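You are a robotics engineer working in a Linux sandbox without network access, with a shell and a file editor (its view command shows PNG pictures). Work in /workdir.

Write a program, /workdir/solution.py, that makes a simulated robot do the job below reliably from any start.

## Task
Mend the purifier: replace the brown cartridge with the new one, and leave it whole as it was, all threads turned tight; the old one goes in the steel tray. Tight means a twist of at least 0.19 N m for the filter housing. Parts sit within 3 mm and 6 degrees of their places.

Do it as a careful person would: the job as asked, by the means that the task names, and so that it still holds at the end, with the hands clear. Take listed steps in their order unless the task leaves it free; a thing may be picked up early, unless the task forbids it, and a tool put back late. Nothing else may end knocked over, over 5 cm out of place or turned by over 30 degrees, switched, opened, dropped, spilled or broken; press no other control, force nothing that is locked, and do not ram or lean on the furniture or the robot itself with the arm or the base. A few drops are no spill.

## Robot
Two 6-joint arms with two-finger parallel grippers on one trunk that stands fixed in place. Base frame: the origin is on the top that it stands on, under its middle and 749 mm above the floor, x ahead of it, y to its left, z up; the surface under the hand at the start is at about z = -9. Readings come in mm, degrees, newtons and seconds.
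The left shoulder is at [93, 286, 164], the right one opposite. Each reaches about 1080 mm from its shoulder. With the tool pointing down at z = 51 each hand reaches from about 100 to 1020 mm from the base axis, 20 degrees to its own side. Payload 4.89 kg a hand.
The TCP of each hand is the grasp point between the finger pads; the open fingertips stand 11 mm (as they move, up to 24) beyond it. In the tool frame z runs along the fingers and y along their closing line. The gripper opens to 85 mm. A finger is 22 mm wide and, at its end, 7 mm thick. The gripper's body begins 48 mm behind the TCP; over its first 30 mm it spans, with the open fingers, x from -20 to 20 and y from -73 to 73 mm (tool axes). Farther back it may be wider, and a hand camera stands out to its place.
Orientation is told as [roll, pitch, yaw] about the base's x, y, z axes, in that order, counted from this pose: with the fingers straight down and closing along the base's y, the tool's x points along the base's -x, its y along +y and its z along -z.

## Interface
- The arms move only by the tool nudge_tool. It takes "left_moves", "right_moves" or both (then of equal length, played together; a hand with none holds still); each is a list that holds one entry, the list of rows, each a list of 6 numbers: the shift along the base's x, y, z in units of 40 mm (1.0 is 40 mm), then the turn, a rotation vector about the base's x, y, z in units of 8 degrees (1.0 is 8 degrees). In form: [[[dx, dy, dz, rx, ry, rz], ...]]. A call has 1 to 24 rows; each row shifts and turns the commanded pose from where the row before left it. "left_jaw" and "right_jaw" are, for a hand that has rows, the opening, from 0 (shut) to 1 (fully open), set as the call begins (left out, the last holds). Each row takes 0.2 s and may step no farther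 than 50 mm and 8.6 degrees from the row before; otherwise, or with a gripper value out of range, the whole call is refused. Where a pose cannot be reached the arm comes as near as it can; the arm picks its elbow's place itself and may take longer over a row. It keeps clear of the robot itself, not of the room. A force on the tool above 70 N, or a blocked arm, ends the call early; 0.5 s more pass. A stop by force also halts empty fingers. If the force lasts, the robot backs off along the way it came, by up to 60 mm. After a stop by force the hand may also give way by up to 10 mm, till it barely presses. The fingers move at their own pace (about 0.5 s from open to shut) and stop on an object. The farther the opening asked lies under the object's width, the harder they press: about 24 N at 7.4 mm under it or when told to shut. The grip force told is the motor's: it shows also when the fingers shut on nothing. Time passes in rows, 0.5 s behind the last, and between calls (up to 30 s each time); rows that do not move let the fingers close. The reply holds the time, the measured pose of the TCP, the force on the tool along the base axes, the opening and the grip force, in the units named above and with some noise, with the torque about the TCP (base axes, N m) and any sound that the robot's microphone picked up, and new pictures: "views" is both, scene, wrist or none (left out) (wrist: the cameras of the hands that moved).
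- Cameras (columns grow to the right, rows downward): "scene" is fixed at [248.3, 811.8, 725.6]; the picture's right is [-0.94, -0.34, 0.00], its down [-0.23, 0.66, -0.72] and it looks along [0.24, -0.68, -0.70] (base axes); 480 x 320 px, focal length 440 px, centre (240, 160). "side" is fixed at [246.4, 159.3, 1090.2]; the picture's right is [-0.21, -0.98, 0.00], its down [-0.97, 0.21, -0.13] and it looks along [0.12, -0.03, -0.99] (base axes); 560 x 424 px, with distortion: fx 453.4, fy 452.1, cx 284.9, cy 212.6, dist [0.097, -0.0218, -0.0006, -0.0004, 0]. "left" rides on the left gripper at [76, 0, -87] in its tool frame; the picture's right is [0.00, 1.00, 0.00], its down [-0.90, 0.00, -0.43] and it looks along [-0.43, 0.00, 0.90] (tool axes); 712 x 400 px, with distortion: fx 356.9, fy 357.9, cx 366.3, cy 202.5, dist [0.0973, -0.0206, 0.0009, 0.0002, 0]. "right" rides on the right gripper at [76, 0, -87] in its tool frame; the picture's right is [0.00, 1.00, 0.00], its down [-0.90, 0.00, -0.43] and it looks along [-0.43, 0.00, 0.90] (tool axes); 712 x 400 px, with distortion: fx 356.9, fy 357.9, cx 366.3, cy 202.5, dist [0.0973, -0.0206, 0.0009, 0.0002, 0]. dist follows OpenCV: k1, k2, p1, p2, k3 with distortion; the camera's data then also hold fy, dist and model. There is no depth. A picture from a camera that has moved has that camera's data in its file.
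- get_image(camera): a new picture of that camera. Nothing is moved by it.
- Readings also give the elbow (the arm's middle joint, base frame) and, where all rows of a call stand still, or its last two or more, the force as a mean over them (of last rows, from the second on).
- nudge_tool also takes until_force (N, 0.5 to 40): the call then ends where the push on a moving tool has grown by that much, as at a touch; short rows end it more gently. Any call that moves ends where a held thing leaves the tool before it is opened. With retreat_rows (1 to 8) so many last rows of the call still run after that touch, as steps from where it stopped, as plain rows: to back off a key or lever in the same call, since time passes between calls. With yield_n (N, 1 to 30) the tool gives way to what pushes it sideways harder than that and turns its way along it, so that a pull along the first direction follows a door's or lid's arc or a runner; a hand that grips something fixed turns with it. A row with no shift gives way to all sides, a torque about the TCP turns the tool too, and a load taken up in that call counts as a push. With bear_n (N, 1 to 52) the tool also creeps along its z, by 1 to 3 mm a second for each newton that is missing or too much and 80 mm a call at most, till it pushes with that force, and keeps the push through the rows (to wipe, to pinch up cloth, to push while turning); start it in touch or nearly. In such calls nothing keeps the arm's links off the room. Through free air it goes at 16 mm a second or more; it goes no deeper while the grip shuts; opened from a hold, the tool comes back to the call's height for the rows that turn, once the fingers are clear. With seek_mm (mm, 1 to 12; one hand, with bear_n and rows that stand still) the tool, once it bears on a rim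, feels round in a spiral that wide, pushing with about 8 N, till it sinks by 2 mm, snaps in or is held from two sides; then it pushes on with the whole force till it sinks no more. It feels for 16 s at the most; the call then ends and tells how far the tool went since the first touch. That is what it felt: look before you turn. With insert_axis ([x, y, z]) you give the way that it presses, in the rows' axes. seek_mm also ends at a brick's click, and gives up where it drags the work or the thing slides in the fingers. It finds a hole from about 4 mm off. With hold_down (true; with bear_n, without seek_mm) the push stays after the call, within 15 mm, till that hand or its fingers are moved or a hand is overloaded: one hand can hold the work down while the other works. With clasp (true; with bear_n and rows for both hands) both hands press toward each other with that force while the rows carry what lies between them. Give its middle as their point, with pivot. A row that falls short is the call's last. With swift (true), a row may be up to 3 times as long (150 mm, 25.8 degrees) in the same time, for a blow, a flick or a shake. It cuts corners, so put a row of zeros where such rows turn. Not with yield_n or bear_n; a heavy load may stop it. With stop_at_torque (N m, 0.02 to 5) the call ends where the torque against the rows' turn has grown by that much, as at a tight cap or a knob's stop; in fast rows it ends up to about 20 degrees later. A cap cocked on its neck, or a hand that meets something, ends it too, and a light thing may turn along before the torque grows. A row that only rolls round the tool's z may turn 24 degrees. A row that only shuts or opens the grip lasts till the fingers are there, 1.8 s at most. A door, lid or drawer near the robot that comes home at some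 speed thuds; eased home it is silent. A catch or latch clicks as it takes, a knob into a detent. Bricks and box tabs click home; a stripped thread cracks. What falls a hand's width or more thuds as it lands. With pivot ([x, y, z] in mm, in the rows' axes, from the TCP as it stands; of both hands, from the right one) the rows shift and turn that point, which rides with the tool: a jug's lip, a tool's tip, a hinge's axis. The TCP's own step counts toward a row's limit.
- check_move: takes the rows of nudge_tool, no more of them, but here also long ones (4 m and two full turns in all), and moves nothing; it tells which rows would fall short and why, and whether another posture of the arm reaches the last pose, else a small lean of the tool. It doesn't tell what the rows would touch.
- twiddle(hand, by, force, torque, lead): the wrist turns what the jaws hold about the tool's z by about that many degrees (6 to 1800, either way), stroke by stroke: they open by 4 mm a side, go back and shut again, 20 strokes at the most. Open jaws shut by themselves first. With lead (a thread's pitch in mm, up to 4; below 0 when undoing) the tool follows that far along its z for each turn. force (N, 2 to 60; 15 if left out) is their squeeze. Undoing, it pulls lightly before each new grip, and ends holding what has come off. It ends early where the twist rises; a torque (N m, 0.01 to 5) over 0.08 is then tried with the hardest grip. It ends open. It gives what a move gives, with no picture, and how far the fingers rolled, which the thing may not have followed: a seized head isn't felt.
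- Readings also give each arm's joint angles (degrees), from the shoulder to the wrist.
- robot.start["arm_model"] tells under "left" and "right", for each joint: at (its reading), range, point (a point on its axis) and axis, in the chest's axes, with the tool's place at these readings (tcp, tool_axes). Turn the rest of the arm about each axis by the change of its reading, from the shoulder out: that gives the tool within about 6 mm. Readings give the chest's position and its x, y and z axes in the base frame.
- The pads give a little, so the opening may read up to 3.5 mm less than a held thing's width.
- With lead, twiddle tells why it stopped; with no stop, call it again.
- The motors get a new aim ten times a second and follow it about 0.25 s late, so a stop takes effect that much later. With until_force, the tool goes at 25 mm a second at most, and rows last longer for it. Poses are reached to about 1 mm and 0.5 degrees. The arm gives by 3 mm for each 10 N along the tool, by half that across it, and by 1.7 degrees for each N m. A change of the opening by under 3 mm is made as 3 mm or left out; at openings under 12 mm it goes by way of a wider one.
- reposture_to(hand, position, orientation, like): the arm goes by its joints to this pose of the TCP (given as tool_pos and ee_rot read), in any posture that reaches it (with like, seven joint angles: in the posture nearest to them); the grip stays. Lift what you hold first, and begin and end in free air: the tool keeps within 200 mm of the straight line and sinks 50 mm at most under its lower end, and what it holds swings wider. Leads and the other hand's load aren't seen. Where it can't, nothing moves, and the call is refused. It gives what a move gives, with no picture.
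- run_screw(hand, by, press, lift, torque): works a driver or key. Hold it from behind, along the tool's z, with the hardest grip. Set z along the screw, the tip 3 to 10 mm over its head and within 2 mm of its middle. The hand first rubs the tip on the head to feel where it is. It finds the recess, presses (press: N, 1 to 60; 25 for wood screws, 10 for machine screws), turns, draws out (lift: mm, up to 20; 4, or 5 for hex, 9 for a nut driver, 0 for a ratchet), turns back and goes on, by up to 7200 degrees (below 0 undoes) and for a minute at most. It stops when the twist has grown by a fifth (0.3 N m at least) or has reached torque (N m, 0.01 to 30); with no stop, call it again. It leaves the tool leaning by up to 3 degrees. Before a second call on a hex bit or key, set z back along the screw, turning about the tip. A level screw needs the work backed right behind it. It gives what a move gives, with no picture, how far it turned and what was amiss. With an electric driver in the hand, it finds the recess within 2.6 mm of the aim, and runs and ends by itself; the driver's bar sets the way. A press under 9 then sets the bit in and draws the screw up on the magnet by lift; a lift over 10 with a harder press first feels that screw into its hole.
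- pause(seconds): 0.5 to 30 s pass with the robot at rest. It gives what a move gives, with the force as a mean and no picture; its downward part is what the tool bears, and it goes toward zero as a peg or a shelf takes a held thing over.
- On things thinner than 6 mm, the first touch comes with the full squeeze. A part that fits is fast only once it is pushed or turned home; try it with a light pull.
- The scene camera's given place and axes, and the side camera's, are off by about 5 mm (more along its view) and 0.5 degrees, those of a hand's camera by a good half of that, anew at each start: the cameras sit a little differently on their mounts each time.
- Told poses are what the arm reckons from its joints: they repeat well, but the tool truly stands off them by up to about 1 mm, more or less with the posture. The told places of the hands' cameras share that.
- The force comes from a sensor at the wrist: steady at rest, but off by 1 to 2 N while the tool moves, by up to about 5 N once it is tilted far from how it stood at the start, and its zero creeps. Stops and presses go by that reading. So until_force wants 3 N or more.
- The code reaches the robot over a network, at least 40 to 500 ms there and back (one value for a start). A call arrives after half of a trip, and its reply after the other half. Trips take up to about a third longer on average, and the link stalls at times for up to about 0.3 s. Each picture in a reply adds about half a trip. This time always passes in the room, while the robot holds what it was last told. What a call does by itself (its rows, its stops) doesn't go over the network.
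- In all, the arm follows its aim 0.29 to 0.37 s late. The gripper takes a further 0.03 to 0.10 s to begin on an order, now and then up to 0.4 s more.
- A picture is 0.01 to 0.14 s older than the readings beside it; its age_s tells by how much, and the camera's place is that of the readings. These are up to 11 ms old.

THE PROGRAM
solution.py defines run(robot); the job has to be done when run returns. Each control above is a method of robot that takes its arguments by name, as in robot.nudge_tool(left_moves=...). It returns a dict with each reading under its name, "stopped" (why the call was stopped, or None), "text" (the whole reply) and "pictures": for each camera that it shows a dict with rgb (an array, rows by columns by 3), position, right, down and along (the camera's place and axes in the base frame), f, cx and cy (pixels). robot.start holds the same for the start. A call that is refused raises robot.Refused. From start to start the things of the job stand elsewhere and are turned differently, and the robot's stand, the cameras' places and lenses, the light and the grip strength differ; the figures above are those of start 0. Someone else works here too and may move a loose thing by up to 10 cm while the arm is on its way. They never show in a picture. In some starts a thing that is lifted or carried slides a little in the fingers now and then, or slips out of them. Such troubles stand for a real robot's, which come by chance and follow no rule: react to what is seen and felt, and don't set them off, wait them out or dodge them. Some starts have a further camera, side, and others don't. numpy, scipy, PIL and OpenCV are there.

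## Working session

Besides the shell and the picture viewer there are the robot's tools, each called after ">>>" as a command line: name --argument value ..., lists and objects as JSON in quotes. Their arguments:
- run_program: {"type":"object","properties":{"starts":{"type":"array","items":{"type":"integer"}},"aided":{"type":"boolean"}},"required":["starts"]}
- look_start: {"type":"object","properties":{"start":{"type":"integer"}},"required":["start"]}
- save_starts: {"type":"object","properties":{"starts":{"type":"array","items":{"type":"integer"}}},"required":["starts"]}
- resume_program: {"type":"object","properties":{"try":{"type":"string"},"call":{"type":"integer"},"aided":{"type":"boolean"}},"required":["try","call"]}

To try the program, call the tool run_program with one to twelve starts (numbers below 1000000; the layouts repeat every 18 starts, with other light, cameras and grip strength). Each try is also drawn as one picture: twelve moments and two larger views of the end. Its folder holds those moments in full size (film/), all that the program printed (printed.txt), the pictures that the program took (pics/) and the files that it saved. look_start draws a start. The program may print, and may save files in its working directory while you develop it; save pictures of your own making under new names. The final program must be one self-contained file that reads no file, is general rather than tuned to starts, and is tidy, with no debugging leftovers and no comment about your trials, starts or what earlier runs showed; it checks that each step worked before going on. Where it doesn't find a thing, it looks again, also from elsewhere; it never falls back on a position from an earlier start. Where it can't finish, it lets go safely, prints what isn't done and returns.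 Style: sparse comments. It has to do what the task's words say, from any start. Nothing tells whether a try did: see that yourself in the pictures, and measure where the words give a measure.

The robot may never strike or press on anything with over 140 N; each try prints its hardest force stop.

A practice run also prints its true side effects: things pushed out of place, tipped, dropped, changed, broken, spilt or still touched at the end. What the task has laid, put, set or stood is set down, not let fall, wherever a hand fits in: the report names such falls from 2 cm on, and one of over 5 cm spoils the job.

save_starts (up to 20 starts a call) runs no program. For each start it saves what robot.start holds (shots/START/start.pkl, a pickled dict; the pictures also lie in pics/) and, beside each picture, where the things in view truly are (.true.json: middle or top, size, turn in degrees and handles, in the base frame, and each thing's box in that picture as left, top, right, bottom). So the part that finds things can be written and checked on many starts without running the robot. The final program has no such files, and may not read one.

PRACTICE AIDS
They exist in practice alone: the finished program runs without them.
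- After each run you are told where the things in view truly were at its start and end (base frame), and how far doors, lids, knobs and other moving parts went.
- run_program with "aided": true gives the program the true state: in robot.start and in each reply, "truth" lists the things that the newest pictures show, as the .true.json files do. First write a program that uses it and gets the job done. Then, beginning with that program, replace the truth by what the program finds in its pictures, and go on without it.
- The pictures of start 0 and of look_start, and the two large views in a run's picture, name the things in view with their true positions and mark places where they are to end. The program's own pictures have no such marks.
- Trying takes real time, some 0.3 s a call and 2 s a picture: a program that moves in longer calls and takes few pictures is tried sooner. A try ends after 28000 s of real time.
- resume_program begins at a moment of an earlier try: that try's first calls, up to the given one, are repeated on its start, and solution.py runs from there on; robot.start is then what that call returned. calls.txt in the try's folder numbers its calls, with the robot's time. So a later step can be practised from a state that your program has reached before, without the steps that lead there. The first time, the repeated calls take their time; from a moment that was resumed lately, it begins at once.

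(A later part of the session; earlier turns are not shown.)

```bash
cd /workdir && ls -la --time-style=full-iso runs/017_start*/log.txt | cut -c30-; cat runs/017_start36/log.txt | cut -c1-150
```

```text
 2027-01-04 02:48:12.831510392 +0000 runs/017_start36/log.txt
 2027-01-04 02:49:35.641652382 +0000 runs/017_start37/log.txt
 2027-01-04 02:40:52.574161212 +0000 runs/017_start43/log.txt
 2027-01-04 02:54:03.706109589 +0000 runs/017_start44/log.txt
   0.0 STEP find the things
  14.5  mount left 0.78 [ 1.2 -0.5 -2.2] 3
  14.5  mount right 0.74 [-4.3 -0.4 -1.9] 2
  14.5  search purifier 0.74 [387.8 162.8   1.2] tilt 0 err [-2.6 -1.9  2.2]  39s
  14.5  search leaflet 0.63 [489.2  80.5   6.1] tilt 60   12s
  61.3  calibrate [ 2.2  1.2 -0.9] [390.  164.    0.3] err [ 0.2 -0.3  1.3] 
  61.3  search stand 0.86 [398.  378.7   0.2] tilt 0 err [ 0.  -0.3  0.2]  2s
  61.3  search tray 0.81 [ 280.2 -191.8    0.2] tilt 0 err [-0.8  0.2  0.2]  14s
  61.3  search new 0.89 [383.  399.3  12.3] tilt 0 err [ 1.  -0.7  0.8]  13s
  61.3 STEP take the locking bar off
  95.8  confirm v9 l bar 0.88 [0.2 0.1 0.1] err [ 0.3 -0.2  1.4] 
 101.4  confirm v10 l bar 0.84 [ 0.1 -0.1  0.1] err [ 0.5 -0.3  1.4] 
 103.7   close bar 14.0 43.0 [-0.1 -0.4  0.8] 
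 110.3  held v11 bar 0.82 [-0.6 -0.1 37.6] [1.5 0.2] open 14.0 err [ 0.4 -0.5 -0.3] 0.9s
 117.5   touch set_down [ 0.8 -0.5 11.6] [ 1.  -0.8  1.6] True
 121.1  confirm v12 l bar 0.91 [ 0.6 -0.6  0. ] err [ 0.6 -0.6  0.3] 
 121.1 STEP unscrew the housing
 124.3  confirm v13 l housing 0.80 [-0.6  0.3  0.1] err [-0.6 -0.7  0.6] 
 129.9  confirm v14 l housing 0.83 [-0.2 -0.3  0.1] err [-0.8 -1.   0.7] 
 132.0   close housing 56.0 42.6 [-0.2 -0.1  3.6] 
 137.8   close housing 55.3 42.8 [0.7 1.9 0.8] 
 141.4   stroke [320.   0.] [389.1 164.6 146.8] [ 2.9  1.7 -1.8] -0.03
 143.1   touch unscrew [ 0.   0.6 -4.6] [ 0.8  0.6 -0.4] True
 151.2   close housing 56.0 42.5 [0.1 3.5 1.3] 
 154.8   stroke [319.   0.] [389.3 164.5 148.2] [ 1.2  7.3 -1.4] -0.03
 156.4   touch unscrew [ 0.1  0.6 -5.4] [2.4 3.3 0.4] True
 164.7   close housing 55.3 42.5 [1.6 7.3 2.9] 
 168.3   stroke [320.   0.] [389.5 164.1 151.9] [ 2.8 10.6  1.5] -0.02
 169.4   touch unscrew [ 0.5 -0.1 -3.9] [4.2 3.2 0.4] True
 178.0   close housing 55.3 42.4 [-0.3  4.9  2.6] 
 181.6   stroke [320.   0.] [388.4 163.2 152.4] [2.1 4.7 1.2] 0.01
 201.9  held v15 housing 0.84 [ -0.7   0.7 111.8] [ 2.4 -0.7] open 55.3 err [-0.6 -0.6  1.3] 1.1s
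 209.0   touch set_down [-0.4 -0.2 12.6] [-0.2 -0.2  1.2] True
 212.6  confirm v16 l housing 0.84 [ 0.  -0.4  0.1] err [-1.  -0.4  0.9] 
 212.6 STEP draw the stopper
 221.4  confirm v17 l cage 0.71 [-1.8  1.3 -0.3] err [ 0.2  1.3 -0.2] 
 226.9  confirm v18 l cage 0.54 [ 0.1 -0.3 -0.4] err [ 0.3  1.  -0.5] 
 229.1   close cage 45.1 43.1 [-0.5 -0.2  0. ] 
 235.6  confirm v19 r cage 0.84 [ 0.1 -1.5 -0. ] err [ 0.4 -0.5 -0.6] 
 241.1  confirm v20 r cage 0.83 [ 0.2  0.3 -0. ] err [ 0.6 -0.2 -0.6] 
 243.3   close stopper 14.7 42.9 [-2.7  0.8  1.4] 
 261.1 STEP take the cage off
 269.2  confirm v21 l cage 0.74 [ 0.1 -0.2 -0. ] err [ 0.7 -0.4 -0.6] 
 274.7  confirm v22 l cage 0.72 [-0.2  0.  -0. ] err [ 0.5 -0.4 -0.6] 
 276.9   close cage 44.8 43.1 [ 0.4 -0.3  1.1] 
 284.8  held v23 cage 0.69 [-0.5 -0.2 77.9] [ 0.9 -0.2] open 44.8 err [ 0.7 -0.7  1.2] 1.1s
 292.1   touch set_down [ 0.4  0.3 12.7] [0.3 0.1 1. ] True
 295.7  confirm v24 l cage 0.76 [-0.6  0.2 -0. ] err [ 0.4 -0.8  0.8] 
 295.7 STEP put the brown cartridge in the tray
 301.8  confirm v25 l old 0.86 [-1.3  0.8 -0.1] err [-0.3 -0.2  0.1] 
 307.3  confirm v26 l old 0.77 [-0.2 -0.1 -0.2] err [-0.5 -0.3 -0. ] 
 309.7   close old 37.1 42.9 [0.5 0.  1.4] 
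 316.7  held v27 old 0.72 [-0.4  0.2 80. ] [-0.  -0.2] open 36.8 err [-0.6 -0.4 -0.7] 0.8s
 316.7  confirm v27 l tray 0.58 [ 0.  -0.6 -0.1] err [-0.7 -0.4  0.1] 
 324.5   touch set_down [ 0.6 -0.4 11.6] [ 0.4 -0.3  0.6] True
 328.1  confirm v28 l old 0.84 [ 0. -0. -0.] err [-0.7 -0.8 -0.3] 
 328.1 STEP put the new cartridge in
 334.4  confirm v29 l new 0.85 [-1.1 -0.4  0. ] err [-0.1 -1.   0.8] 
 339.9  confirm v30 l new 0.85 [ 0.5  0.  -0.1] err [ 0.4 -1.   0.6] 
 342.1   close new 37.4 42.5 [ 0.1 -0.3  0.9] 
 350.0  held v31 new 0.72 [ 0.3  0.1 76.3] [0.4 0.2] open 37.4 err [ 0.3  0.8 -0.2] 1.0s
 350.0  confirm v31 l purifier 0.79 [-0.8  1.9 -0. ] err [ 0.3 -0.2  1.3] 
 357.1   touch insert [ 0.4 -0.3  5.5] [ 0.2 -0.5  0.8] True
 360.7  confirm v32 l new 0.69 [0.4 0.2 0. ] err [0.6 0.1 0.2] 
 360.7 STEP put the cage back
 366.2  confirm v33 l cage 0.76 [-0.2  0.1 -0. ] err [ 0.1 -0.6  0.7] 
 371.7  confirm v34 l cage 0.68 [ 0.1  0.1 -0. ] err [ 0.3 -0.5  0.7] 
 373.9   close cage 44.8 42.9 [0.3 0.  1.1] 
 378.7  held v35 cage 0.67 [-0.  -0.  78.9] [-0.9 -0.2] open 44.8 err [0.8 0.  0.9] 1.4s
 378.7  confirm v35 l purifier 0.75 [-0.6 -0.5 -0. ] err [-0.3 -0.7  1.3] 
 394.0   touch insert [ 0.4 -0.3  6.6] [0.  0.1 1.3] True
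 397.6  confirm v36 l cage 0.74 [ 0.3 -0.3  0. ] err [ 0.9 -0.9  0.1] 
 397.6 STEP press the stopper home
 405.3   touch press_stopper [ 0.9 -0.4 12. ] [ 0.1 -0.3  1.7] True
 409.3   touch press_stopper [ 1.3 -0.6 18.7] [0.4 0.1 1.6] True
 410.7 STEP screw the housing tight
 413.5  confirm v37 l housing 0.83 [-0.1 -0.3  0.1] err [-1.1 -0.6  1. ] 
 419.0  confirm v38 l housing 0.80 [-0.4  0.4  0.2] err [-1.5 -0.2  1.2] 
 421.1   close housing 55.6 42.8 [ 0.3 -0.2  0.9] 
 426.2  held v39 housing 0.80 [ -0.4   0.4 112.2] [-0.2 -0.2] open 55.6 err [-0.6 -0.9  0.6] 1.4s
 426.2  confirm v39 l purifier 0.75 [ 0.2 -0.4 -0. ] err [-0.2 -1.   1.3] 
 443.7   touch insert [-0.3  0.2 14. ] [ 1.7 -0.5 -4.4] True
 448.9   close housing 55.6 42.9 [0.5 0.3 1.2] 
 457.2   stroke [320.   0.] [388.7 165.1 150.2] [1.  1.2 3.2] 0.04
 464.0   close housing 54.9 42.9 [-0.7 -1.   1.4] 
 473.1   stroke [320.   0.] [388.9 164.9 147.6] [0.1 0.5 3. ] 0.04
 479.9   close housing 55.6 43.3 [0.3 0.5 1.4] 
 488.2   stroke [320.   0.] [388.9 165.2 145.2] [0.4 0.1 3.7] 0.03
 495.1   close housing 56.0 42.8 [0.2 0.7 1.6] 
 498.4   stroke [121.   1.] [389.  165.2 144.7] [0.8 0.3 2.2] -0.21
 501.4   twist 0.23 [ 0.2 -0.1  0.3] 42.1
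 504.5   twist 0.27 [ 1.  -0.2  0.8] 39.0
 507.5   twist 0.32 [ 0.3 -0.4  0.7] 36.3
 509.6   twist 0.32 [ 0.1 -0.1  0.6] 36.3
 513.3  confirm v40 l housing 0.81 [-0.5  0.2  0.1] err [-0.6 -0.8  0.5] 
 513.3 STEP put the locking bar back
 516.5  confirm v41 l bar 0.90 [-0.1  0.1  0. ] err [ 0.4 -0.5  0.4] 
 522.0  confirm v42 l bar 0.82 [ 0.1 -0.1  0.1] err [ 0.5 -0.6  0.5] 
 524.1   close bar 14.0 43.0 [ 0.  -0.1  1.1] 
 530.2  held v43 bar 0.77 [ 0.8 -0.2 35.2] [0.5 0.2] open 14.0 err [-0.2 -0.4  0.8] 1.0s
 530.2  confirm v43 l purifier 0.77 [ 0.4 -0.1 -0.1] err [ 0.1 -0.1  1.2] 
 537.6   touch insert [ 0.6 -0.6  5.9] [-0.2 -0.2  1.1] True
 541.2  confirm v44 l bar 0.86 [ 0.6 -0.   0.1] err [ 0.2 -0.7  1.2] 
 541.2 STEP take the hands away
 544.6 PRINT The cartridge is replaced and the purifier is closed.
```

```bash
cd /workdir && awk '/STEP put the new/,/STEP put the cage/' runs/017_start37/log.txt | cut -c1-170; echo; awk '/STEP put the new/,0' runs/017_start43/log.txt | cut -c1-230; echo; awk '/STEP put the locking/,0' runs/017_start44/log.txt | cut -c1-150; grep -h -E "stroke|press_stopper|touch insert" runs/017_start{37,44}/log.txt | cut -c1-100; grep -h confirm runs/017_start*/log.txt | awk '$6<0.62' | cut -c1-90
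```

```text
 330.2 STEP put the new cartridge in
 340.4  confirm v29 l new 0.84 [ 0.3  0.7 -0.1] err [0.6 0.5 1.4] 
 346.2  confirm v30 l new 0.70 [ 0.3 -0.3 -0. ] err [ 1.1 -0.   1.4] 
 348.5   close new 36.8 38.6 [ 2.2 -1.   0.2] 
 358.1   TEXT stopped in row 8 (left hand): the held thing left the tool; the commanded pose is now the measured one
 358.1 PRINT Trying to put the new cartridge in: the left hand was stopped: stopped in row 8 (left hand): the held thing left the tool; the commanded pose is now the meas
 378.1  search new 0.82 [341.5 405.8  -5.5] tilt 0 err [ 0.5 -0.2  1. ]  9s
 394.5  confirm v36 l new 0.81 [-0.3  0.3  0. ] err [0.2 0.1 1. ] 
 400.1  confirm v37 l new 0.84 [ 0.  -0.4 -0.2] err [ 0.2 -0.3  0.8] 
 402.4   close new 37.7 38.9 [ 0.3 -0.3  0.2] 
 408.9  held v38 new 0.79 [-1.3 -0.5 76.3] [0.9 0.2] open 37.7 err [0.3 0.1 0.7] 0.9s
 408.9  confirm v38 l purifier 0.75 [-0.5  2.   0. ] err [0.4 0.7 1.6] 
 415.9   touch insert [ 0.5 -0.9  6. ] [ 0.4 -0.5  0.1] True
 419.6  confirm v39 l new 0.80 [ 0.6 -0.8 -0. ] err [ 0.5 -0.1  0.5] 
 419.6 STEP put the cage back

 351.8 STEP put the new cartridge in
 351.8 PRINT Trying to put the new cartridge in: the new lies where no hand can stand it up
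 373.3  search new 0.76 [156.  509.6  10. ] tilt 90 err [0.4 0.4 0. ]  8s
 395.7  confirm v34 r new 0.77 [-0.4 -0.  -0.1] err [-0.8 -0.  -0.1] 
 399.0   TEXT right hand out of reach, approached as far as the arm can: row 5 (row 5: the arm would meet the robot's body; short by 5.0 mm and 0.0 degrees)
 399.0   touch grasp [ 17.8 -32.2  37. ] [ 1.2 -1.4  2.2] FAIL
 399.0 PRINT Trying to put the new cartridge in: the right arm fell short
 401.5   TEXT right hand out of reach, approached as far as the arm can: row 1 (row 1: the arm would meet the other arm; short by 5.0 mm and 0.0 degrees)
 401.5 PRINT Trying to put the new cartridge in: the right arm fell short
 404.0   TEXT right hand out of reach, approached as far as the arm can: row 1 (row 1: the arm would meet the other arm; short by 15.0 mm and 0.0 degrees)
 404.0 PRINT Trying to put the new cartridge in: the right arm fell short
 406.4   TEXT right hand out of reach, approached as far as the arm can: row 1 (row 1: the arm would meet the other arm; short by 18.0 mm and 0.0 degrees)
 406.4 PRINT Trying to put the new cartridge in: the right arm fell short
 408.8   TEXT right hand out of reach, approached as far as the arm can: row 1 (row 1: the arm would meet the other arm; short by 18.0 mm and 0.0 degrees)
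 408.8 PRINT Not done: put the new cartridge in, put the cage back, press the stopper home, screw the housing tight, put the locking bar back, take the hands away

 614.0 STEP put the locking bar back
 617.8  confirm v45 l bar 0.06 [0. 0. 0.] err [-39.1 -64.3   0.5] FAIL
 617.8 PRINT Trying to put the locking bar back: the bar is not where it was
 638.5  search bar 0.88 [309.8 314.2   0.7] tilt 0 err [-0.2  0.2  0.7]  40s
 676.1  confirm v51 l bar 0.90 [ 0.5 -0.  -0. ] err [0.3 0.2 0.7] 
 682.5  confirm v52 l bar 0.82 [ 0.1 -0.3  0.2] err [ 0.4 -0.2  0.8] 
 685.3   close bar 14.0 29.4 [0.3 0.9 1.2] 
 695.8  held v53 bar 0.83 [ 0.5  0.2 36.5] [1.3 0. ] open 14.0 err [-0.2  0.4  0.1] 0.1s
 695.8  confirm v53 l purifier 0.87 [ 1.6  0.9 -0. ] err [1.1 1.5 0.4] 
 701.5   touch insert [ 0.  -0.  19.9] [-0.7  0.6  0.1] True
 703.9  held v54 bar 0.82 [ 0.  -0.  36.5] [1.2 0. ] open 14.0 err [ 0.4  0.6 -0.2] 0.1s
 703.9  confirm v54 l purifier 0.88 [-0.1  0.1 -0. ] err [1.  1.6 0.4] 
 707.0   touch insert [ 0.3  0.4 23.5] [0.8 0.3 1.2] True
 709.4  held v55 bar 0.83 [ 0.1 -0.2 36.2] [1.3 0. ] open 14.0 err [-0.2 -0.1  0.2] 0.1s
 709.4  confirm v55 l purifier 0.88 [-0.1  0.  -0. ] err [0.8 1.6 0.4] 
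 712.9   touch insert [-0.4 -0.5 21.6] [-0.6  0.3  0.5] True
 715.3  held v56 bar 0.82 [ 0.  -0.2 36.1] [1.3 0. ] open 14.0 err [0.  0.3 0. ] 0.1s
 715.3  confirm v56 l purifier 0.85 [ 0.2 -0.1 -0. ] err [1.  1.6 0.4] 
 718.9   touch insert [-0.1 -0.7 19.6] [-0.5  0.1  0.7] True
 721.2  held v57 bar 0.82 [-0.1 -0.1 36.1] [1.3 0.1] open 14.0 err [-0.2 -0.1  0.3] 0.1s
 721.2  confirm v57 l purifier 0.88 [-0.2 -0.1  0. ] err [0.9 1.5 0.4] 
 725.9   touch insert [-0.4  0.   6.7] [0.2 0.1 2.3] True
 730.3  confirm v58 l bar 0.91 [-1.2 -0.8  0. ] err [ 0.3 -0.1  0.4] 
 730.3 STEP take the hands away
 736.2 PRINT The cartridge is replaced and the purifier is closed.
 146.9   stroke [320.   0.] [235.4 188.9 141.2] [-0.9 -0.4 -0.2] -0.05
 159.8   stroke [321.   0.] [235.7 188.2 143.6] [-1.4 -4.2 -1.2] -0.05
 173.1   stroke [310.   0.] [235.8 188.4 144.9] [-0.8 -8.2 -1.5] -0.03
 186.4   stroke [320.   0.] [235.5 191.1 147.5] [-2.2 -3.5 -1.8] 0.0
 415.9   touch insert [ 0.5 -0.9  6. ] [ 0.4 -0.5  0.1] True
 452.0   touch insert [-0.4 -0.2  7.6] [0.5 0.4 0.7] True
 462.4   touch press_stopper [-0.4 -0.1 12.2] [-0.2 -0.1  0.2] True
 466.2   touch press_stopper [ 0.6 -0.5 19.4] [-0.6  0.   1.5] True
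 500.1   touch insert [ 0.2 -0.2 14.5] [0.9 0.6 0.5] True
 513.9   stroke [320.   0.] [235.3 189.4 145. ] [1.1 0.2 2.6] 0.05
 529.3   stroke [320.   0.] [234.9 189.4 143.1] [-2.6  2.   7.2] 0.06
 544.8   stroke [320.   0.] [234.6 189.6 138.7] [0.8 1.  2.2] 0.05
 555.1   stroke [103.   1.] [235.3 189.9 139.4] [ 1.8 -0.3 -0.1] -0.17
 606.0   touch insert [ 0.2 -0.5  7.5] [ 0.5 -1.   0.2] True
 153.8   stroke [320.   0.] [403.1 200.7 146. ] [ 0.3 -0.4 -1.3] -0.02
 168.1   stroke [320.   0.] [402.5 201.3 148.6] [0.6 5.1 1.1] -0.03
 182.8   stroke [320.   0.] [403.  200.7 152. ] [0.7 9.9 1.7] -0.04
 197.4   stroke [321.   0.] [403.  199.4 152.7] [ 3.7  4.9 -0.4] -0.01
 429.6   touch insert [ 0.3 -0.7  6.1] [-1.5  0.   1.2] True
 471.7   touch insert [0.4 0.  6.5] [ 0.3 -0.1  1.8] True
 482.9   touch press_stopper [-0.2 -0.3 12.9] [0.  1.  1.3] True
 487.4   touch press_stopper [ 0.6 -0.7 19.2] [0.8 0.7 2.9] True
 526.6   touch insert [-0.5  0.5 14.2] [-0.7  1.1  1.4] True
 542.3   stroke [310.   0.] [403.4 201.7 150.9] [1.9 3.2 6. ] 0.05
 559.6   stroke [320.   0.] [402.6 201.5 146.8] [1.3 3.8 3.2] 0.06
 576.4   stroke [310.   0.] [402.8 201.6 144.7] [1.4 3.8 3.1] 0.05
 588.4   stroke [125.   1.] [403.  201.6 143.9] [ 0.5  1.  -0.1] -0.19
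 701.5   touch insert [ 0.  -0.  19.9] [-0.7  0.6  0.1] True
 707.0   touch insert [ 0.3  0.4 23.5] [0.8 0.3 1.2] True
 712.9   touch insert [-0.4 -0.5 21.6] [-0.6  0.3  0.5] True
 718.9   touch insert [-0.1 -0.7 19.6] [-0.5  0.1  0.7] True
 725.9   touch insert [-0.4  0.   6.7] [0.2 0.1 2.3] True
 226.9  confirm v18 l cage 0.54 [ 0.1 -0.3 -0.4] err [ 0.3  1.  -0.5] 
 316.7  confirm v27 l tray 0.58 [ 0.  -0.6 -0.1] err [-0.7 -0.4  0.1] 
 229.8  confirm v18 l cage 0.55 [-0.2 -0.1 -0.1] err [0.6 0.8 0.1] 
 242.6  confirm v18 l cage 0.47 [1.7 1.3 0.8] err [-1.  -3.4 -0.1] 
 246.0  confirm v18 l cage 0.48 [ 0.  -0.5 -0.2] err [0.1 0.4 0.1] 
 617.8  confirm v45 l bar 0.06 [0. 0. 0.] err [-39.1 -64.3   0.5] FAIL
```

View /workdir/runs/017_start43/film.png

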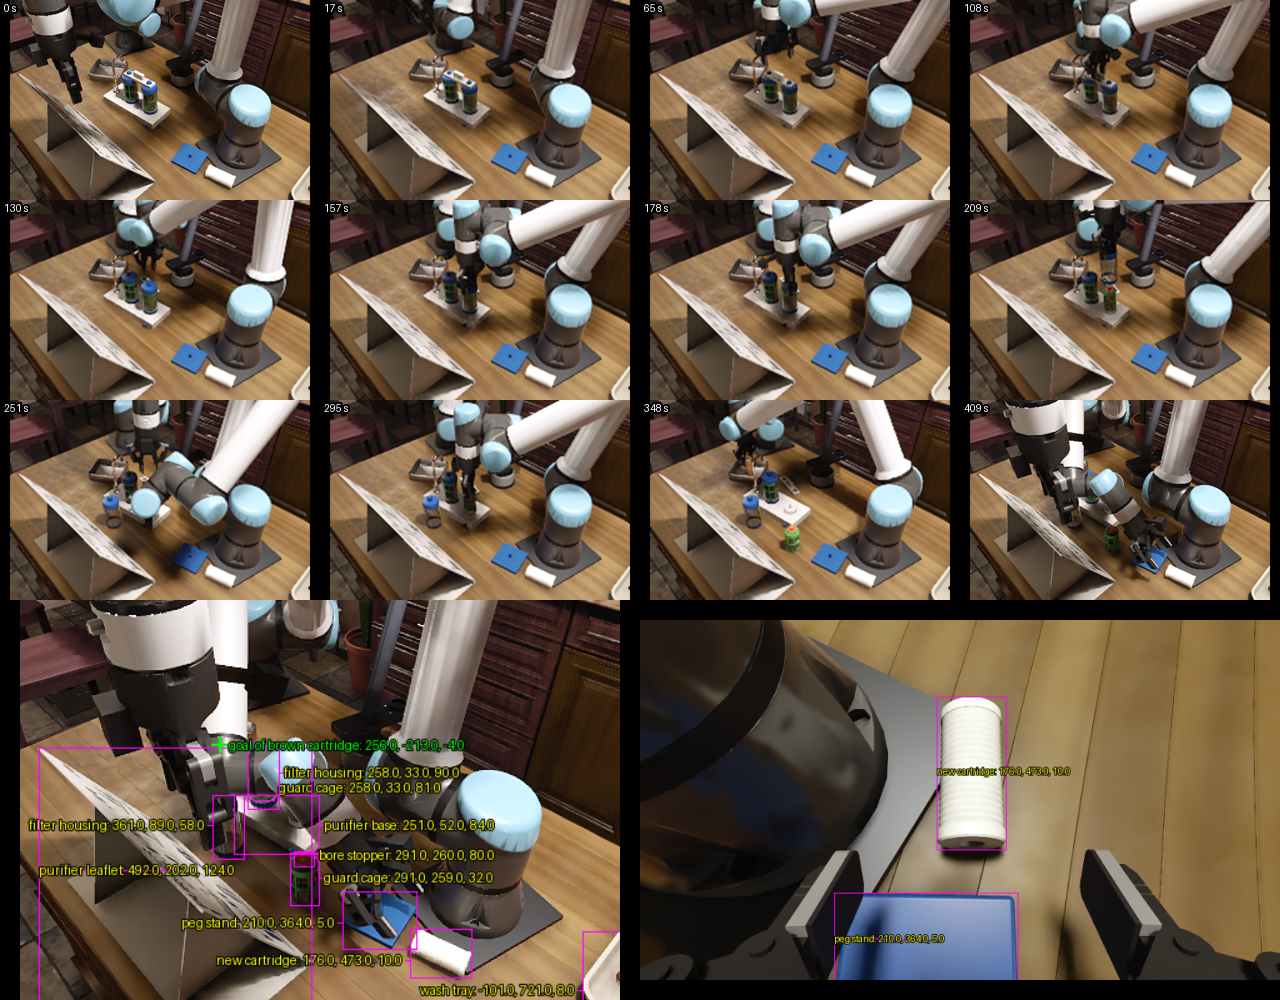

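```bash
cd /workdir && wc -l src/*.py dev/*.py && cat build.sh && cat src/10_geometry.py src/20_things.py src/30_arm.py
```

```text
    80 src/10_geometry.py
   143 src/20_things.py
    98 src/30_arm.py
   252 src/40_vision.py
   192 src/50_rig.py
   138 src/60_eyes.py
   397 src/70_job.py
    45 dev/base.py
    38 dev/collect.py
    17 dev/mont.py
     5 dev/offline.py
    59 dev/spy.py
    26 dev/t_b.py
    23 dev/t_c.py
    16 dev/t_chk.py
    21 dev/t_col.py
    12 dev/t_f.py
    16 dev/t_f2.py
     9 dev/t_f3.py
    10 dev/t_f4.py
    48 dev/t_fake.py
    15 dev/t_o.py
    17 dev/t_p.py
    38 dev/t_plan.py
    17 dev/t_plan2.py
    19 dev/t_s.py
    54 dev/t_tmp.py
    50 dev/truth_eyes.py
    90 dev/vis.py
  1945 total
#!/bin/bash
cd /workdir; cat src/*.py > solution.py; [ "$1" = final ] || cat dev/spy.py >> solution.py; python3 -m py_compile solution.py && wc -l solution.py
"""Replace the brown cartridge of the purifier. Units: mm, degrees, N, N m."""
from collections import namedtuple
from contextlib import suppress
from copy import copy
from functools import cached_property
from itertools import cycle, islice, product
from operator import itemgetter

import cv2
import numpy as np
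from scipy.spatial.transform import Rotation

UP = np.array([0.0, 0.0, 1.0])
DOWN = np.diag([-1.0, 1.0, -1.0])
first = itemgetter(0)


class Trouble(Exception):
    """A step did not work out."""


# ---------------------------------------------------------------- geometry

def turn(vector):
    return Rotation.from_rotvec(vector, degrees=True).as_matrix()


def turn_of(matrix):
    return Rotation.from_matrix(matrix).as_rotvec(degrees=True)


def length(vector):
    return np.linalg.norm(vector, axis=-1)


def heading(vector):
    return np.degrees(np.arctan2(vector[1], vector[0]))


def wrap(angle):
    return (angle + 180) % 360 - 180


class Pose:
    def __init__(self, p=(0, 0, 0), R=np.eye(3)):
        self.p, self.R = np.array(p, float), np.array(R, float)

    def __call__(self, points):
        return np.asarray(points, float) @ self.R.T + self.p

    def __mul__(self, other):
        return Pose(self(other.p), self.R @ other.R)

    def __add__(self, shift):
        return Pose(self.p + shift, self.R)

    def inverse(self):
        return Pose(-self.R.T @ self.p, self.R.T)

    def back(self, distance):
        return self + -distance * self.R[:, 2]

    def tilt(self):
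        return np.degrees(np.arccos(np.clip(self.R[2, 2], -1, 1)))


def level(p, yaw=0.0):
    return Pose(p, turn(yaw * UP))


def tool(p, yaw=0.0, pitch=0.0):
    """A negative pitch points the fingers towards yaw, with the camera below them."""
    return Pose(p, turn(yaw * UP) @ turn([0, pitch, 0]) @ DOWN)


def line(a, b, step=45.0):
    spin = turn_of(b.R @ a.R.T)
    n = int(max(1, np.ceil(length(b.p - a.p) / step), np.ceil(length(spin) / 8)))
    return [Pose(a.p + (b.p - a.p) * t, turn(spin * t) @ a.R) for t in np.arange(1, n + 1) / n]



# ---------------------------------------------------------------- the things

def circle(n):
    angle = (np.arange(n) + 0.5) * 2 * np.pi / n
    return np.c_[np.cos(angle), np.sin(angle), np.zeros(n)]


FACES = np.r_[circle(16) @ turn([0, 0, 11.25]), [UP, -UP]]


class Part:
    """An upright prism with rounded corners; a single half width makes it a cylinder.

    Its edges are those that show in a picture: the low rim, the high rim and the sides.
    """

    def __init__(self, half, low, high, edges="", colour=None, corner=None, at=(0, 0), solid=True):
        self.edges, self.colour, self.solid = edges, colour, solid
        self.half = np.r_[np.broadcast_to(half, 2), (high - low) / 2]
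        self.corner = self.half[0] if corner is None else corner
        self.centre = np.r_[at, (high + low) / 2]
        self.rim = np.sign(circle(96)) * (self.half - self.corner) + self.corner * circle(96) + np.r_[at, 0]
        self.corners = np.r_[self.rim + low * UP, self.rim + high * UP]

        closed = np.r_[self.rim, self.rim[:1]]
        way = np.r_[0, np.cumsum(length(np.diff(closed, axis=0)))]
        spacing = max(2.5, way[-1] / 110)
        ring = np.transpose([np.interp(np.arange(0, way[-1] - 1, spacing), way, axis) for axis in closed.T])
        along = np.roll(ring, -1, axis=0) - np.roll(ring, 1, axis=0)
        self.rims = [np.c_[ring + z * UP, along] for key, z in (("l", low), ("h", high)) if key in edges]
        self.heights = np.arange(low + spacing / 2, high, spacing)[:, None] * UP
        face = (ring[::2] - self.centre) * [0.75, 0.75, 0] + np.r_[at, 0]
        self.skin = np.vstack([face + low * UP, face + high * UP] + [ring[::4] + z for z in self.heights[1::4]])

    def marks(self, eye):
        """Points on its edges as seen from the eye, each with the edge's direction."""
        if "s" not in self.edges or np.all(np.abs(eye - self.centre)[:2] < self.half[:2]):
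            return self.rims
        bearing = wrap(heading((self.rim - eye).T) - heading(self.centre - eye))
        return self.rims + [np.c_[self.rim[i] + self.heights, self.heights * 0 + UP]
                            for i in (bearing.argmin(), bearing.argmax())]


SPAN, TRAY_FLOOR = 95.0, 3.0
SOCKET_Z, HOUSING_Z, CAGE_Z, STOPPER_Z, BAR_Z = 43.4, 31.7, 48.3, 129.4, 148.0
CARTRIDGE_HEIGHT, CAGE_HEIGHT, CAP_HEIGHT = 83.2, 81.0, 114.7


def housing_parts(x=0.0, z=0.0):
    return [Part(27.7, z + 1.5, z + 11, "ls", at=(x, 0)),
            Part(27.3, z + 11, z + 95, "s", at=(x, 0), solid=False),
            Part(27.6, z + 95, z + CAP_HEIGHT, "lhs", "blue", at=(x, 0)),
            Part(9.6, z + CAP_HEIGHT, z + 129, "s", at=(x, 0)),
            Part(6.6, z + 129, z + 133, "h", at=(x, 0))]


def cartridge_parts(colour):
    return [Part(18.7, 0, CARTRIDGE_HEIGHT, "lhs", colour), Part(7.2, 0, CARTRIDGE_HEIGHT, "lh")]


SHAPES = {
    "purifier": [Part((130, 55), 0, 28.5, "h", "white", corner=3, at=(75, 0)),
                 Part(24, 30, SOCKET_Z, "l"),
                 Part((12, 42), 30, 186, corner=12, at=(178, -28), solid=False),
                 Part(23, SOCKET_Z, STOPPER_Z, at=(SPAN, 0)), *housing_parts(SPAN, HOUSING_Z)],
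    "housing": housing_parts(),
    "bar": [Part((64.5, 15.1), 0, 8, "lh", "white", corner=0.5), Part((21.6, 6.8), 8, 30, "h", corner=3),
            Part(10.4, 0, 8, "lh", at=(SPAN / 2, 0)), Part(10.4, 0, 8, "lh", at=(-SPAN / 2, 0))],
    "cage": [Part(23, 0, 5, "l", solid=False), Part(22.5, 5, 34, solid=False),
             Part(23, 34, 68, "l", solid=False), Part(23, 68, CAGE_HEIGHT, "lhs", "green")],
    "stopper": [Part(15, 0, 3, "lh", "orange"), Part(7.5, 3, 13, "hs", "orange")],
    "old": cartridge_parts("brown"),
    "new": cartridge_parts("white"),
    "stand": [Part(44.6, 2, 11.2, "lh", "blue", corner=3), Part(6, 12, 26)],
    "tray": [Part((75, 65), 0, 40, "h", corner=14, solid=False), Part((65, 55), 0, 4, "", "white", corner=10)],
    "leaflet": [Part((210, 152), -3, 0, "h", "white", corner=0.5, at=(0, 152)),
                Part((205, 75), -120, -3, corner=0.5, at=(0, 80)), Part((205, 40), -55, -3, corner=0.5, at=(0, 195))],
    "fingers": [Part((10, 4.1), -24, 9.6, "hs", corner=0.3, at=(-0.3, y)) for y in (-46.7, 46.7)],
}

# Of each piece: its width in the fingers, the height of the TCP over its foot, its place on the purifier,
# how far it slides on, and how high it may rest there.
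Piece = namedtuple("Piece", "width grip seat entry slack")
PIECES = {
    "bar": Piece(14, 36, (SPAN / 2, 0, BAR_Z), 17, 4),
    "housing": Piece(56, 112, (0, 0, HOUSING_Z), 111, 11),
    "cage": Piece(46, 79, (0, 0, CAGE_Z), 78, 4),
    "stopper": Piece(15, 29, (0, 0, STOPPER_Z), 11, 8),
    "old": Piece(38, 76, (0, 0, SOCKET_Z), 14, 4),
    "new": Piece(38, 76, (0, 0, SOCKET_Z), 14, 4),
}


class Thing:
    def __init__(self, name, pose):
        self.name, self.pose, self.parts = name, pose, SHAPES[name]
        corners = np.vstack([part.corners[::12] for part in self.parts])
        self.middle = (corners.min(axis=0) + corners.max(axis=0)) / 2
        self.radius = length(corners - self.middle).max()
        self.beads = np.r_[np.c_[corners, np.full(len(corners), 2.0)],
                           [np.r_[part.centre, part.half.min()] for part in self.parts]]
        self.hulls = np.array([(part.corners @ FACES.T).max(axis=0) - 0.7 for part in self.parts if part.solid])

    @property
    def centre(self):
        return self.pose(self.middle)

    def marks(self, eye):
        eye = self.pose.inverse()(eye)
        marks = np.vstack([edge for part in self.parts for edge in part.marks(eye)])
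        return np.c_[self.pose(marks[:, :3]), marks[:, 3:] @ self.pose.R.T]

    def hides(self, points, eye):
        inverse = self.pose.inverse()
        start = inverse(points) @ FACES.T
        slope = (inverse(eye) @ FACES.T - start + 1e-9)[:, None]
        cut = (self.hulls - start[:, None]) / slope
        return np.any(np.where(slope < 0, cut, 0).max(axis=2) < np.where(slope > 0, cut, 1).min(axis=2), axis=1)


def put(group, pose):
    """Brings the first thing of a group to a pose, and the rest along with it."""
    change = pose * group[0].pose.inverse()
    for thing in group[1:]:
        thing.pose = change * thing.pose
    group[0].pose = pose


class Obstacles:
    def __init__(self, things):
        pairs = [(thing.pose, part) for thing in things for part in thing.parts]
        self.centre = np.array([pose(part.centre) for pose, part in pairs]).reshape(-1, 1, 3)
        self.axes = np.array([pose.R for pose, _ in pairs]).reshape(-1, 3, 3)
        self.half = np.array([part.half for _, part in pairs]).reshape(-1, 1, 3)
        self.corner = np.array([part.corner for _, part in pairs]).reshape(-1, 1)

    def gaps(self, spheres):
        d = np.abs((spheres[:, :3] - self.centre) @ self.axes) - self.half
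        flat = length(np.maximum(d[..., :2] + self.corner[..., None], 0)) - self.corner
        distance = np.hypot(np.maximum(flat, 0), np.maximum(d[..., 2], 0))
        return distance.min(axis=0, initial=1e3) - spheres[:, 3]

# ---------------------------------------------------------------- the arms

def finger_reach(opening):
    """How far the fingertips stand beyond the TCP."""
    return np.sqrt(57.15 ** 2 - (opening / 2 - 5.4) ** 2) - 32.8


def beads(a, b, radius):
    t = np.linspace(0, 1, int(length(np.subtract(b, a)) / radius * 1.5) + 2)[:, None]
    return np.c_[np.multiply(a, 1 - t) + np.multiply(b, t), np.full(len(t), radius)]


def hand_beads(opening):
    tip, y = finger_reach(opening), opening / 2
    side = np.array([[6, y + 3, tip - 5, 5.5], [-6, y + 3, tip - 5, 5.5], [0, y + 5, tip - 20, 12],
                     [0, y + 12, tip - 40, 17], [0, y / 2 + 31, -56, 22], [0, 26, -82, 27],
                     [80, 8, -97, 28]])
    middle = np.array([[0, 0, -76, 30], [52, 0, -108, 20], [0, 0, -115, 42], [0, 0, -150, 45],
                       [0, 0, -195, 45]])
    return np.r_[side, side * [1, -1, 1, 1], middle]


def placed(pose, spheres):
    return np.c_[pose(spheres[:, :3]), spheres[:, 3]]


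def bead_gap(a, b):
    return (length(a[:, None, :3] - b[:, :3]) - a[:, None, 3] - b[:, 3]).min()


class Arm:
    """Kinematics of one arm; the right one is the mirror image of the left."""
    UPPER, FORE, OFFSET, WRIST, TOOL = 425.0, 392.0, 134.0, 100.0, 242.0

    def __init__(self, name, start):
        model = start["arm_model"][name]
        self.mirror = np.array([1, 1 if name == "left" else -1, 1])
        self.root = (np.add(model["point"][0], start["chest position"])) * self.mirror
        self.limits = np.delete(np.array(model["range"]), 2, axis=0) + [4, -4]
        self.limits[2], self.limits[4] = (22, 158), (22, 143)

    def mirrored(self, pose):
        return Pose(pose.p * self.mirror, pose.R * np.outer(self.mirror, self.mirror))

    def chain(self, joints):
        q = np.radians(joints)
        a = np.array([np.cos(q[0]), -np.sin(q[0]), 0])
        n = np.array([-a[1], a[0], 0])
        slope = q[1] + q[2] - q[3]
        elbow = self.root + self.UPPER * (np.sin(q[1]) * a + np.cos(q[1]) * UP)
        wrist = elbow + self.FORE * (np.sin(q[1] + q[2]) * a + np.cos(q[1] + q[2]) * UP)
        u = np.cos(slope) * a - np.sin(slope) * UP
        w = -np.sin(slope) * a - np.cos(slope) * UP
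        z = np.sin(q[4]) * w - np.cos(q[4]) * n
        v = np.sin(q[4]) * n + np.cos(q[4]) * w
        x, y = -np.cos(q[5]) * u - np.sin(q[5]) * v, np.cos(q[5]) * v - np.sin(q[5]) * u
        flange = wrist - self.OFFSET * n + self.WRIST * u
        return n, u, elbow, wrist, flange, Pose(flange + self.TOOL * z, np.c_[x, y, z])

    def pose(self, joints):
        return self.mirrored(self.chain(joints)[-1])

    def joints(self, pose):
        pose = self.mirrored(pose)
        x, y, z = pose.R.T
        flange = pose.p - self.TOOL * z - self.root
        if length(flange[:2]) < self.OFFSET + 25:
            return None
        swing = np.arctan2(flange[1], flange[0]) + np.arcsin(self.OFFSET / length(flange[:2]))
        a = np.array([np.cos(swing), np.sin(swing), 0])
        bend = np.arccos(np.clip(z[0] * a[1] - z[1] * a[0], -1, 1))
        slope = np.arctan2(-z @ a, -z[2])
        u = np.cos(slope) * a - np.sin(slope) * UP
        wrist = flange - self.WRIST * u
        cosine = ((wrist @ a) ** 2 + wrist[2] ** 2 - self.UPPER ** 2 - self.FORE ** 2) / (
            2 * self.UPPER * self.FORE)
        if abs(cosine) > 0.97:
            return None
        elbow = np.arccos(cosine)
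        lift = np.arctan2(wrist @ a, wrist[2]) - np.arctan2(
            self.FORE * np.sin(elbow), self.UPPER + self.FORE * cosine)
        q = np.degrees([-swing, lift, elbow, lift + elbow - slope, bend, np.arctan2(-y @ u, -x @ u)])
        return q if np.all((q > self.limits[:, 0]) & (q < self.limits[:, 1])) else None

    def links(self, joints):
        """Spheres round the foot and upper arm, and round the forearm and wrist."""
        n, u, elbow, wrist, flange, pose = self.chain(joints)
        root = self.root
        inner = np.r_[beads(root - 150 * UP, root - 90 * UP, 76), beads(root - 50 * UP, root + 15 * UP, 62),
                      beads(root - 40 * n, root - 158 * n, 60),
                      beads(root - 138 * n, elbow - 138 * n, 52)]
        outer = np.r_[beads(elbow - 150 * n, elbow - 20 * n, 60),
                      beads(elbow - 7 * n, wrist - 7 * n, 42),
                      beads(wrist + 13 * n, wrist - 134 * n, 42),
                      beads(flange - 120 * u, flange - 20 * pose.R[:, 2], 42)]
        return inner * np.r_[self.mirror, 1], outer * np.r_[self.mirror, 1]
```

```bash
cd /workdir && cat src/50_rig.py
```

```text
# ---------------------------------------------------------------- moving

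POLE = np.r_[beads((0, 0, 0), (0, 0, 80), 60), beads((0, 0, 100), (-170, 0, 900), 40)]
OPEN, HOVER = 85.0, 70.0
SHY = 27.0  # the robot keeps this far from itself


class Room:
    """The free space round one arm and its load; the other arm rests unless its body is given."""

    def __init__(self, hand, opening, ignore=(), load=None, other=None):
        things, load = hand.rig.things, load or {}
        self.arm, self.table, self.failed = hand.arm, hand.rig.table, hand.failed
        self.obstacles = Obstacles([t for n, t in things.items() if n not in ignore and n not in load])
        self.gripper = hand_beads(opening)
        self.carried = np.vstack([self.gripper] + [placed(at, things[n].beads) for n, at in load.items()])
        self.other = hand.other.body(hand.other.rest, OPEN) if other is None else other

    def gap(self, pose):
        joints = self.arm.joints(pose)
        if joints is None:
            return -1e3
        inner, outer = self.arm.links(joints)
        hand = placed(pose, self.carried)
        gripper = hand[:len(self.gripper)]
        moving, whole = np.r_[gripper, outer], np.r_[inner, outer, hand]
        if (moving[:, 2] - moving[:, 3]).min() < self.table + 1:
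            return -1e2
        return min(self.obstacles.gaps(whole).min(), bead_gap(whole, POLE), bead_gap(hand, np.r_[inner, self.other]),
                   bead_gap(gripper, inner) - SHY, bead_gap(np.r_[inner, outer], self.other) - SHY,
                   6 * (self.arm.limits[2, 1] - joints[2]))

    def ranked(self, poses):
        """The poses that leave room to come and go, each with its merit, the best first."""
        found = []
        for pose in poses:
            least = self.gap(pose)
            if least > 2:
                ways = ((0.5, 0), (1, 0), (0, 2), (1, 2))
                least = min(least, *(self.gap(pose.back(back * HOVER) + up * HOVER * UP) for back, up in ways))
            if least > 2:
                tried = sum(length(p.p - pose.p) < 150 and length(turn_of(p.R.T @ pose.R)) < 20 for p in self.failed)
                found.append((min(least, 35) / (1 + tried) - abs(self.arm.joints(pose)[5]) / 40, pose))
        return sorted(found, key=first, reverse=True)

    def route(self, origin, goal):
        """Up, across and down to the goal, no higher than it takes to stay clear."""
        at_origin, at_goal = self.gap(origin), self.gap(goal)
        for margin, rise in product((20, 6), (0, 40, 80, 120, 170, 230, 300)) if at_goal > 1 else ():
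            height = max(origin.p[2], goal.p[2]) + rise
            a, b = origin + (height - origin.p[2]) * UP, goal + (height - goal.p[2]) * UP
            qa, qb = self.arm.joints(a), self.arm.joints(b)
            if qa is None or qb is None:
                continue
            n = int(max(np.abs(qb - qa).max() / 5, length(b.p - a.p) / 20)) + 1
            across = [self.arm.pose(qa + (qb - qa) * i / n) for i in range(1, n)] + [b]
            legs = [(line(origin, a, 20), min(0.4 * margin, at_origin - 2)),
                    (across, np.clip(min(self.gap(a + 80 * UP), self.gap(b + 80 * UP)) - 2, 1, margin)),
                    (line(b, goal, 20), min(0.4 * margin, at_goal - 1))]
            if all(self.gap(pose) >= need for leg, need in legs for pose in leg):
                return thinned([origin] + [pose for leg, _ in legs for pose in leg])
        return None


def thinned(path):
    """Drops the first pose and all that a row can step over."""
    kept = [path[0]]
    for pose, following in zip(path[1:], path[2:]):
        if length(following.p - kept[-1].p) > 45 or length(turn_of(following.R @ kept[-1].R.T)) > 8:
            kept += line(kept[-1], pose)
    return kept[1:] + line(kept[-1], path[-1])


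class Hand:
    def __init__(self, rig, name):
        self.rig, self.name, self.arm = rig, name, Arm(name, rig.reply)
        self.aim = self.pose
        self.rest = tool(np.multiply((480, 420, 400), self.arm.mirror))
        self.load, self.engaged, self.failed = {}, False, []

    def read(self, key):
        return np.array(self.rig.reply[f"{self.name}_{key}"], float)

    @property
    def pose(self):
        angles = Rotation.from_euler("xyz", self.read("ee_rot"), degrees=True)
        return Pose(self.read("tool_pos"), angles.as_matrix() @ DOWN)

    @property
    def joints(self):
        return np.delete(self.read("joint angles"), 2)

    @property
    def opening(self):
        return float(self.read("opening"))

    @property
    def other(self):
        return self.rig.right if self is self.rig.left else self.rig.left

    def body(self, pose=None, opening=None):
        joints = self.joints if pose is None else self.arm.joints(pose)
        gripper = placed(pose or self.pose, hand_beads(opening or self.opening))
        return np.vstack([*self.arm.links(joints), gripper])

    def follow(self, poses, jaw=None, **options):
        """Moves through the poses; false if the move was stopped."""
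        if jaw is not None:
            options[self.name + "_jaw"] = float(np.clip(jaw / OPEN, 0, 1))
        while poses:
            stretch, poses = [self.aim] + poses[:24], poses[24:]
            rows = [np.r_[(b.p - a.p) / 40, turn_of(b.R @ a.R.T) / 8].tolist()
                    for a, b in zip(stretch, stretch[1:])]
            self.rig.reply = self.rig.robot.nudge_tool(**{self.name + "_moves": [rows]}, **options)
            stopped = self.rig.reply["stopped"]
            self.aim = self.pose if stopped else stretch[-1]
            for name, offset in self.load.items():
                self.rig.things[name].pose = self.pose * offset
            if stopped:
                return False
            if "out of reach" in self.rig.reply["text"] and length(self.pose.p - self.aim.p) > 2:
                self.failed.append(self.aim)
                self.aim = self.pose
                raise Trouble(f"the {self.name} arm fell short")
        return True

    def move(self, goal, step=45.0, **options):
        return self.follow(line(self.aim, goal, step), **options)

    def jaw(self, opening):
        return self.follow([self.aim], jaw=opening)

    def touch(self, goal, step, force=4.0):
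        """Moves towards the goal; true if something was met on the way."""
        return not self.move(goal, step, until_force=force)

    def roll(self, angle, step=23.0, rise=0.0, **options):
        """Turns the upright tool anticlockwise, as seen from above."""
        n = int(np.ceil(abs(angle) / step))
        return self.follow([Pose(self.aim.p + rise * t * UP, self.aim.R @ turn(-angle * t * UP))
                            for t in np.arange(1, n + 1) / max(n, 1)], **options)

    def twist(self, readings=2):
        """The mean torque about the vertical."""
        total = 0.0
        for _ in range(readings):
            self.rig.reply = self.rig.robot.pause(seconds=0.5)
            total += self.read("wrist_torque")[2]
        return total / readings

    def go(self, goal, jaw=None):
        room = Room(self, max(jaw or 0, self.opening), load=self.load, other=self.other.body())
        path = room.route(self.aim, goal)
        if path is None:
            raise Trouble(f"the {self.name} hand has no free way to {goal.p.round()}")
        if not self.follow(path, jaw) or length(self.pose.p - goal.p) > 4:
            self.aim = self.pose
            raise Trouble(f"the {self.name} hand was stopped: {self.rig.reply['stopped']}")


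class Rig:
    def __init__(self, robot):
        self.robot, self.reply = robot, robot.start
        self.things, self.table = {}, -5.0
        self.hands = self.left, self.right = Hand(self, "left"), Hand(self, "right")

    def seat(self, name):
        return self.things["purifier"].pose * Pose(PIECES[name].seat)

    def seated(self, name):
        off = self.seat(name).inverse() * self.things[name].pose
        return off.tilt() < 20 and length(off.p[:2]) < 6 and abs(off.p[2]) < 17 and not self.holder(name)

    def holder(self, name):
        return next((hand for hand in self.hands if name in hand.load), None)

    def nested(self, name):
        """The pieces that share a place with this one, itself included."""
        inverse = self.things[name].pose.inverse()
        return [n for n in PIECES if length(inverse(self.things[n].centre) / [12, 12, 140]) < 1]

    def group(self, name):
        """A thing and what moves with it, and all other things."""
        riders = []
        if name == "purifier":
            riders = [n for n in PIECES if n in self.things and self.seated(n)]
        elif name == "cage" and "stopper" in self.nested(name):
            riders = ["stopper"]
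        group = [self.things[n] for n in [name] + riders]
        return group, [thing for thing in self.things.values() if thing not in group]
```

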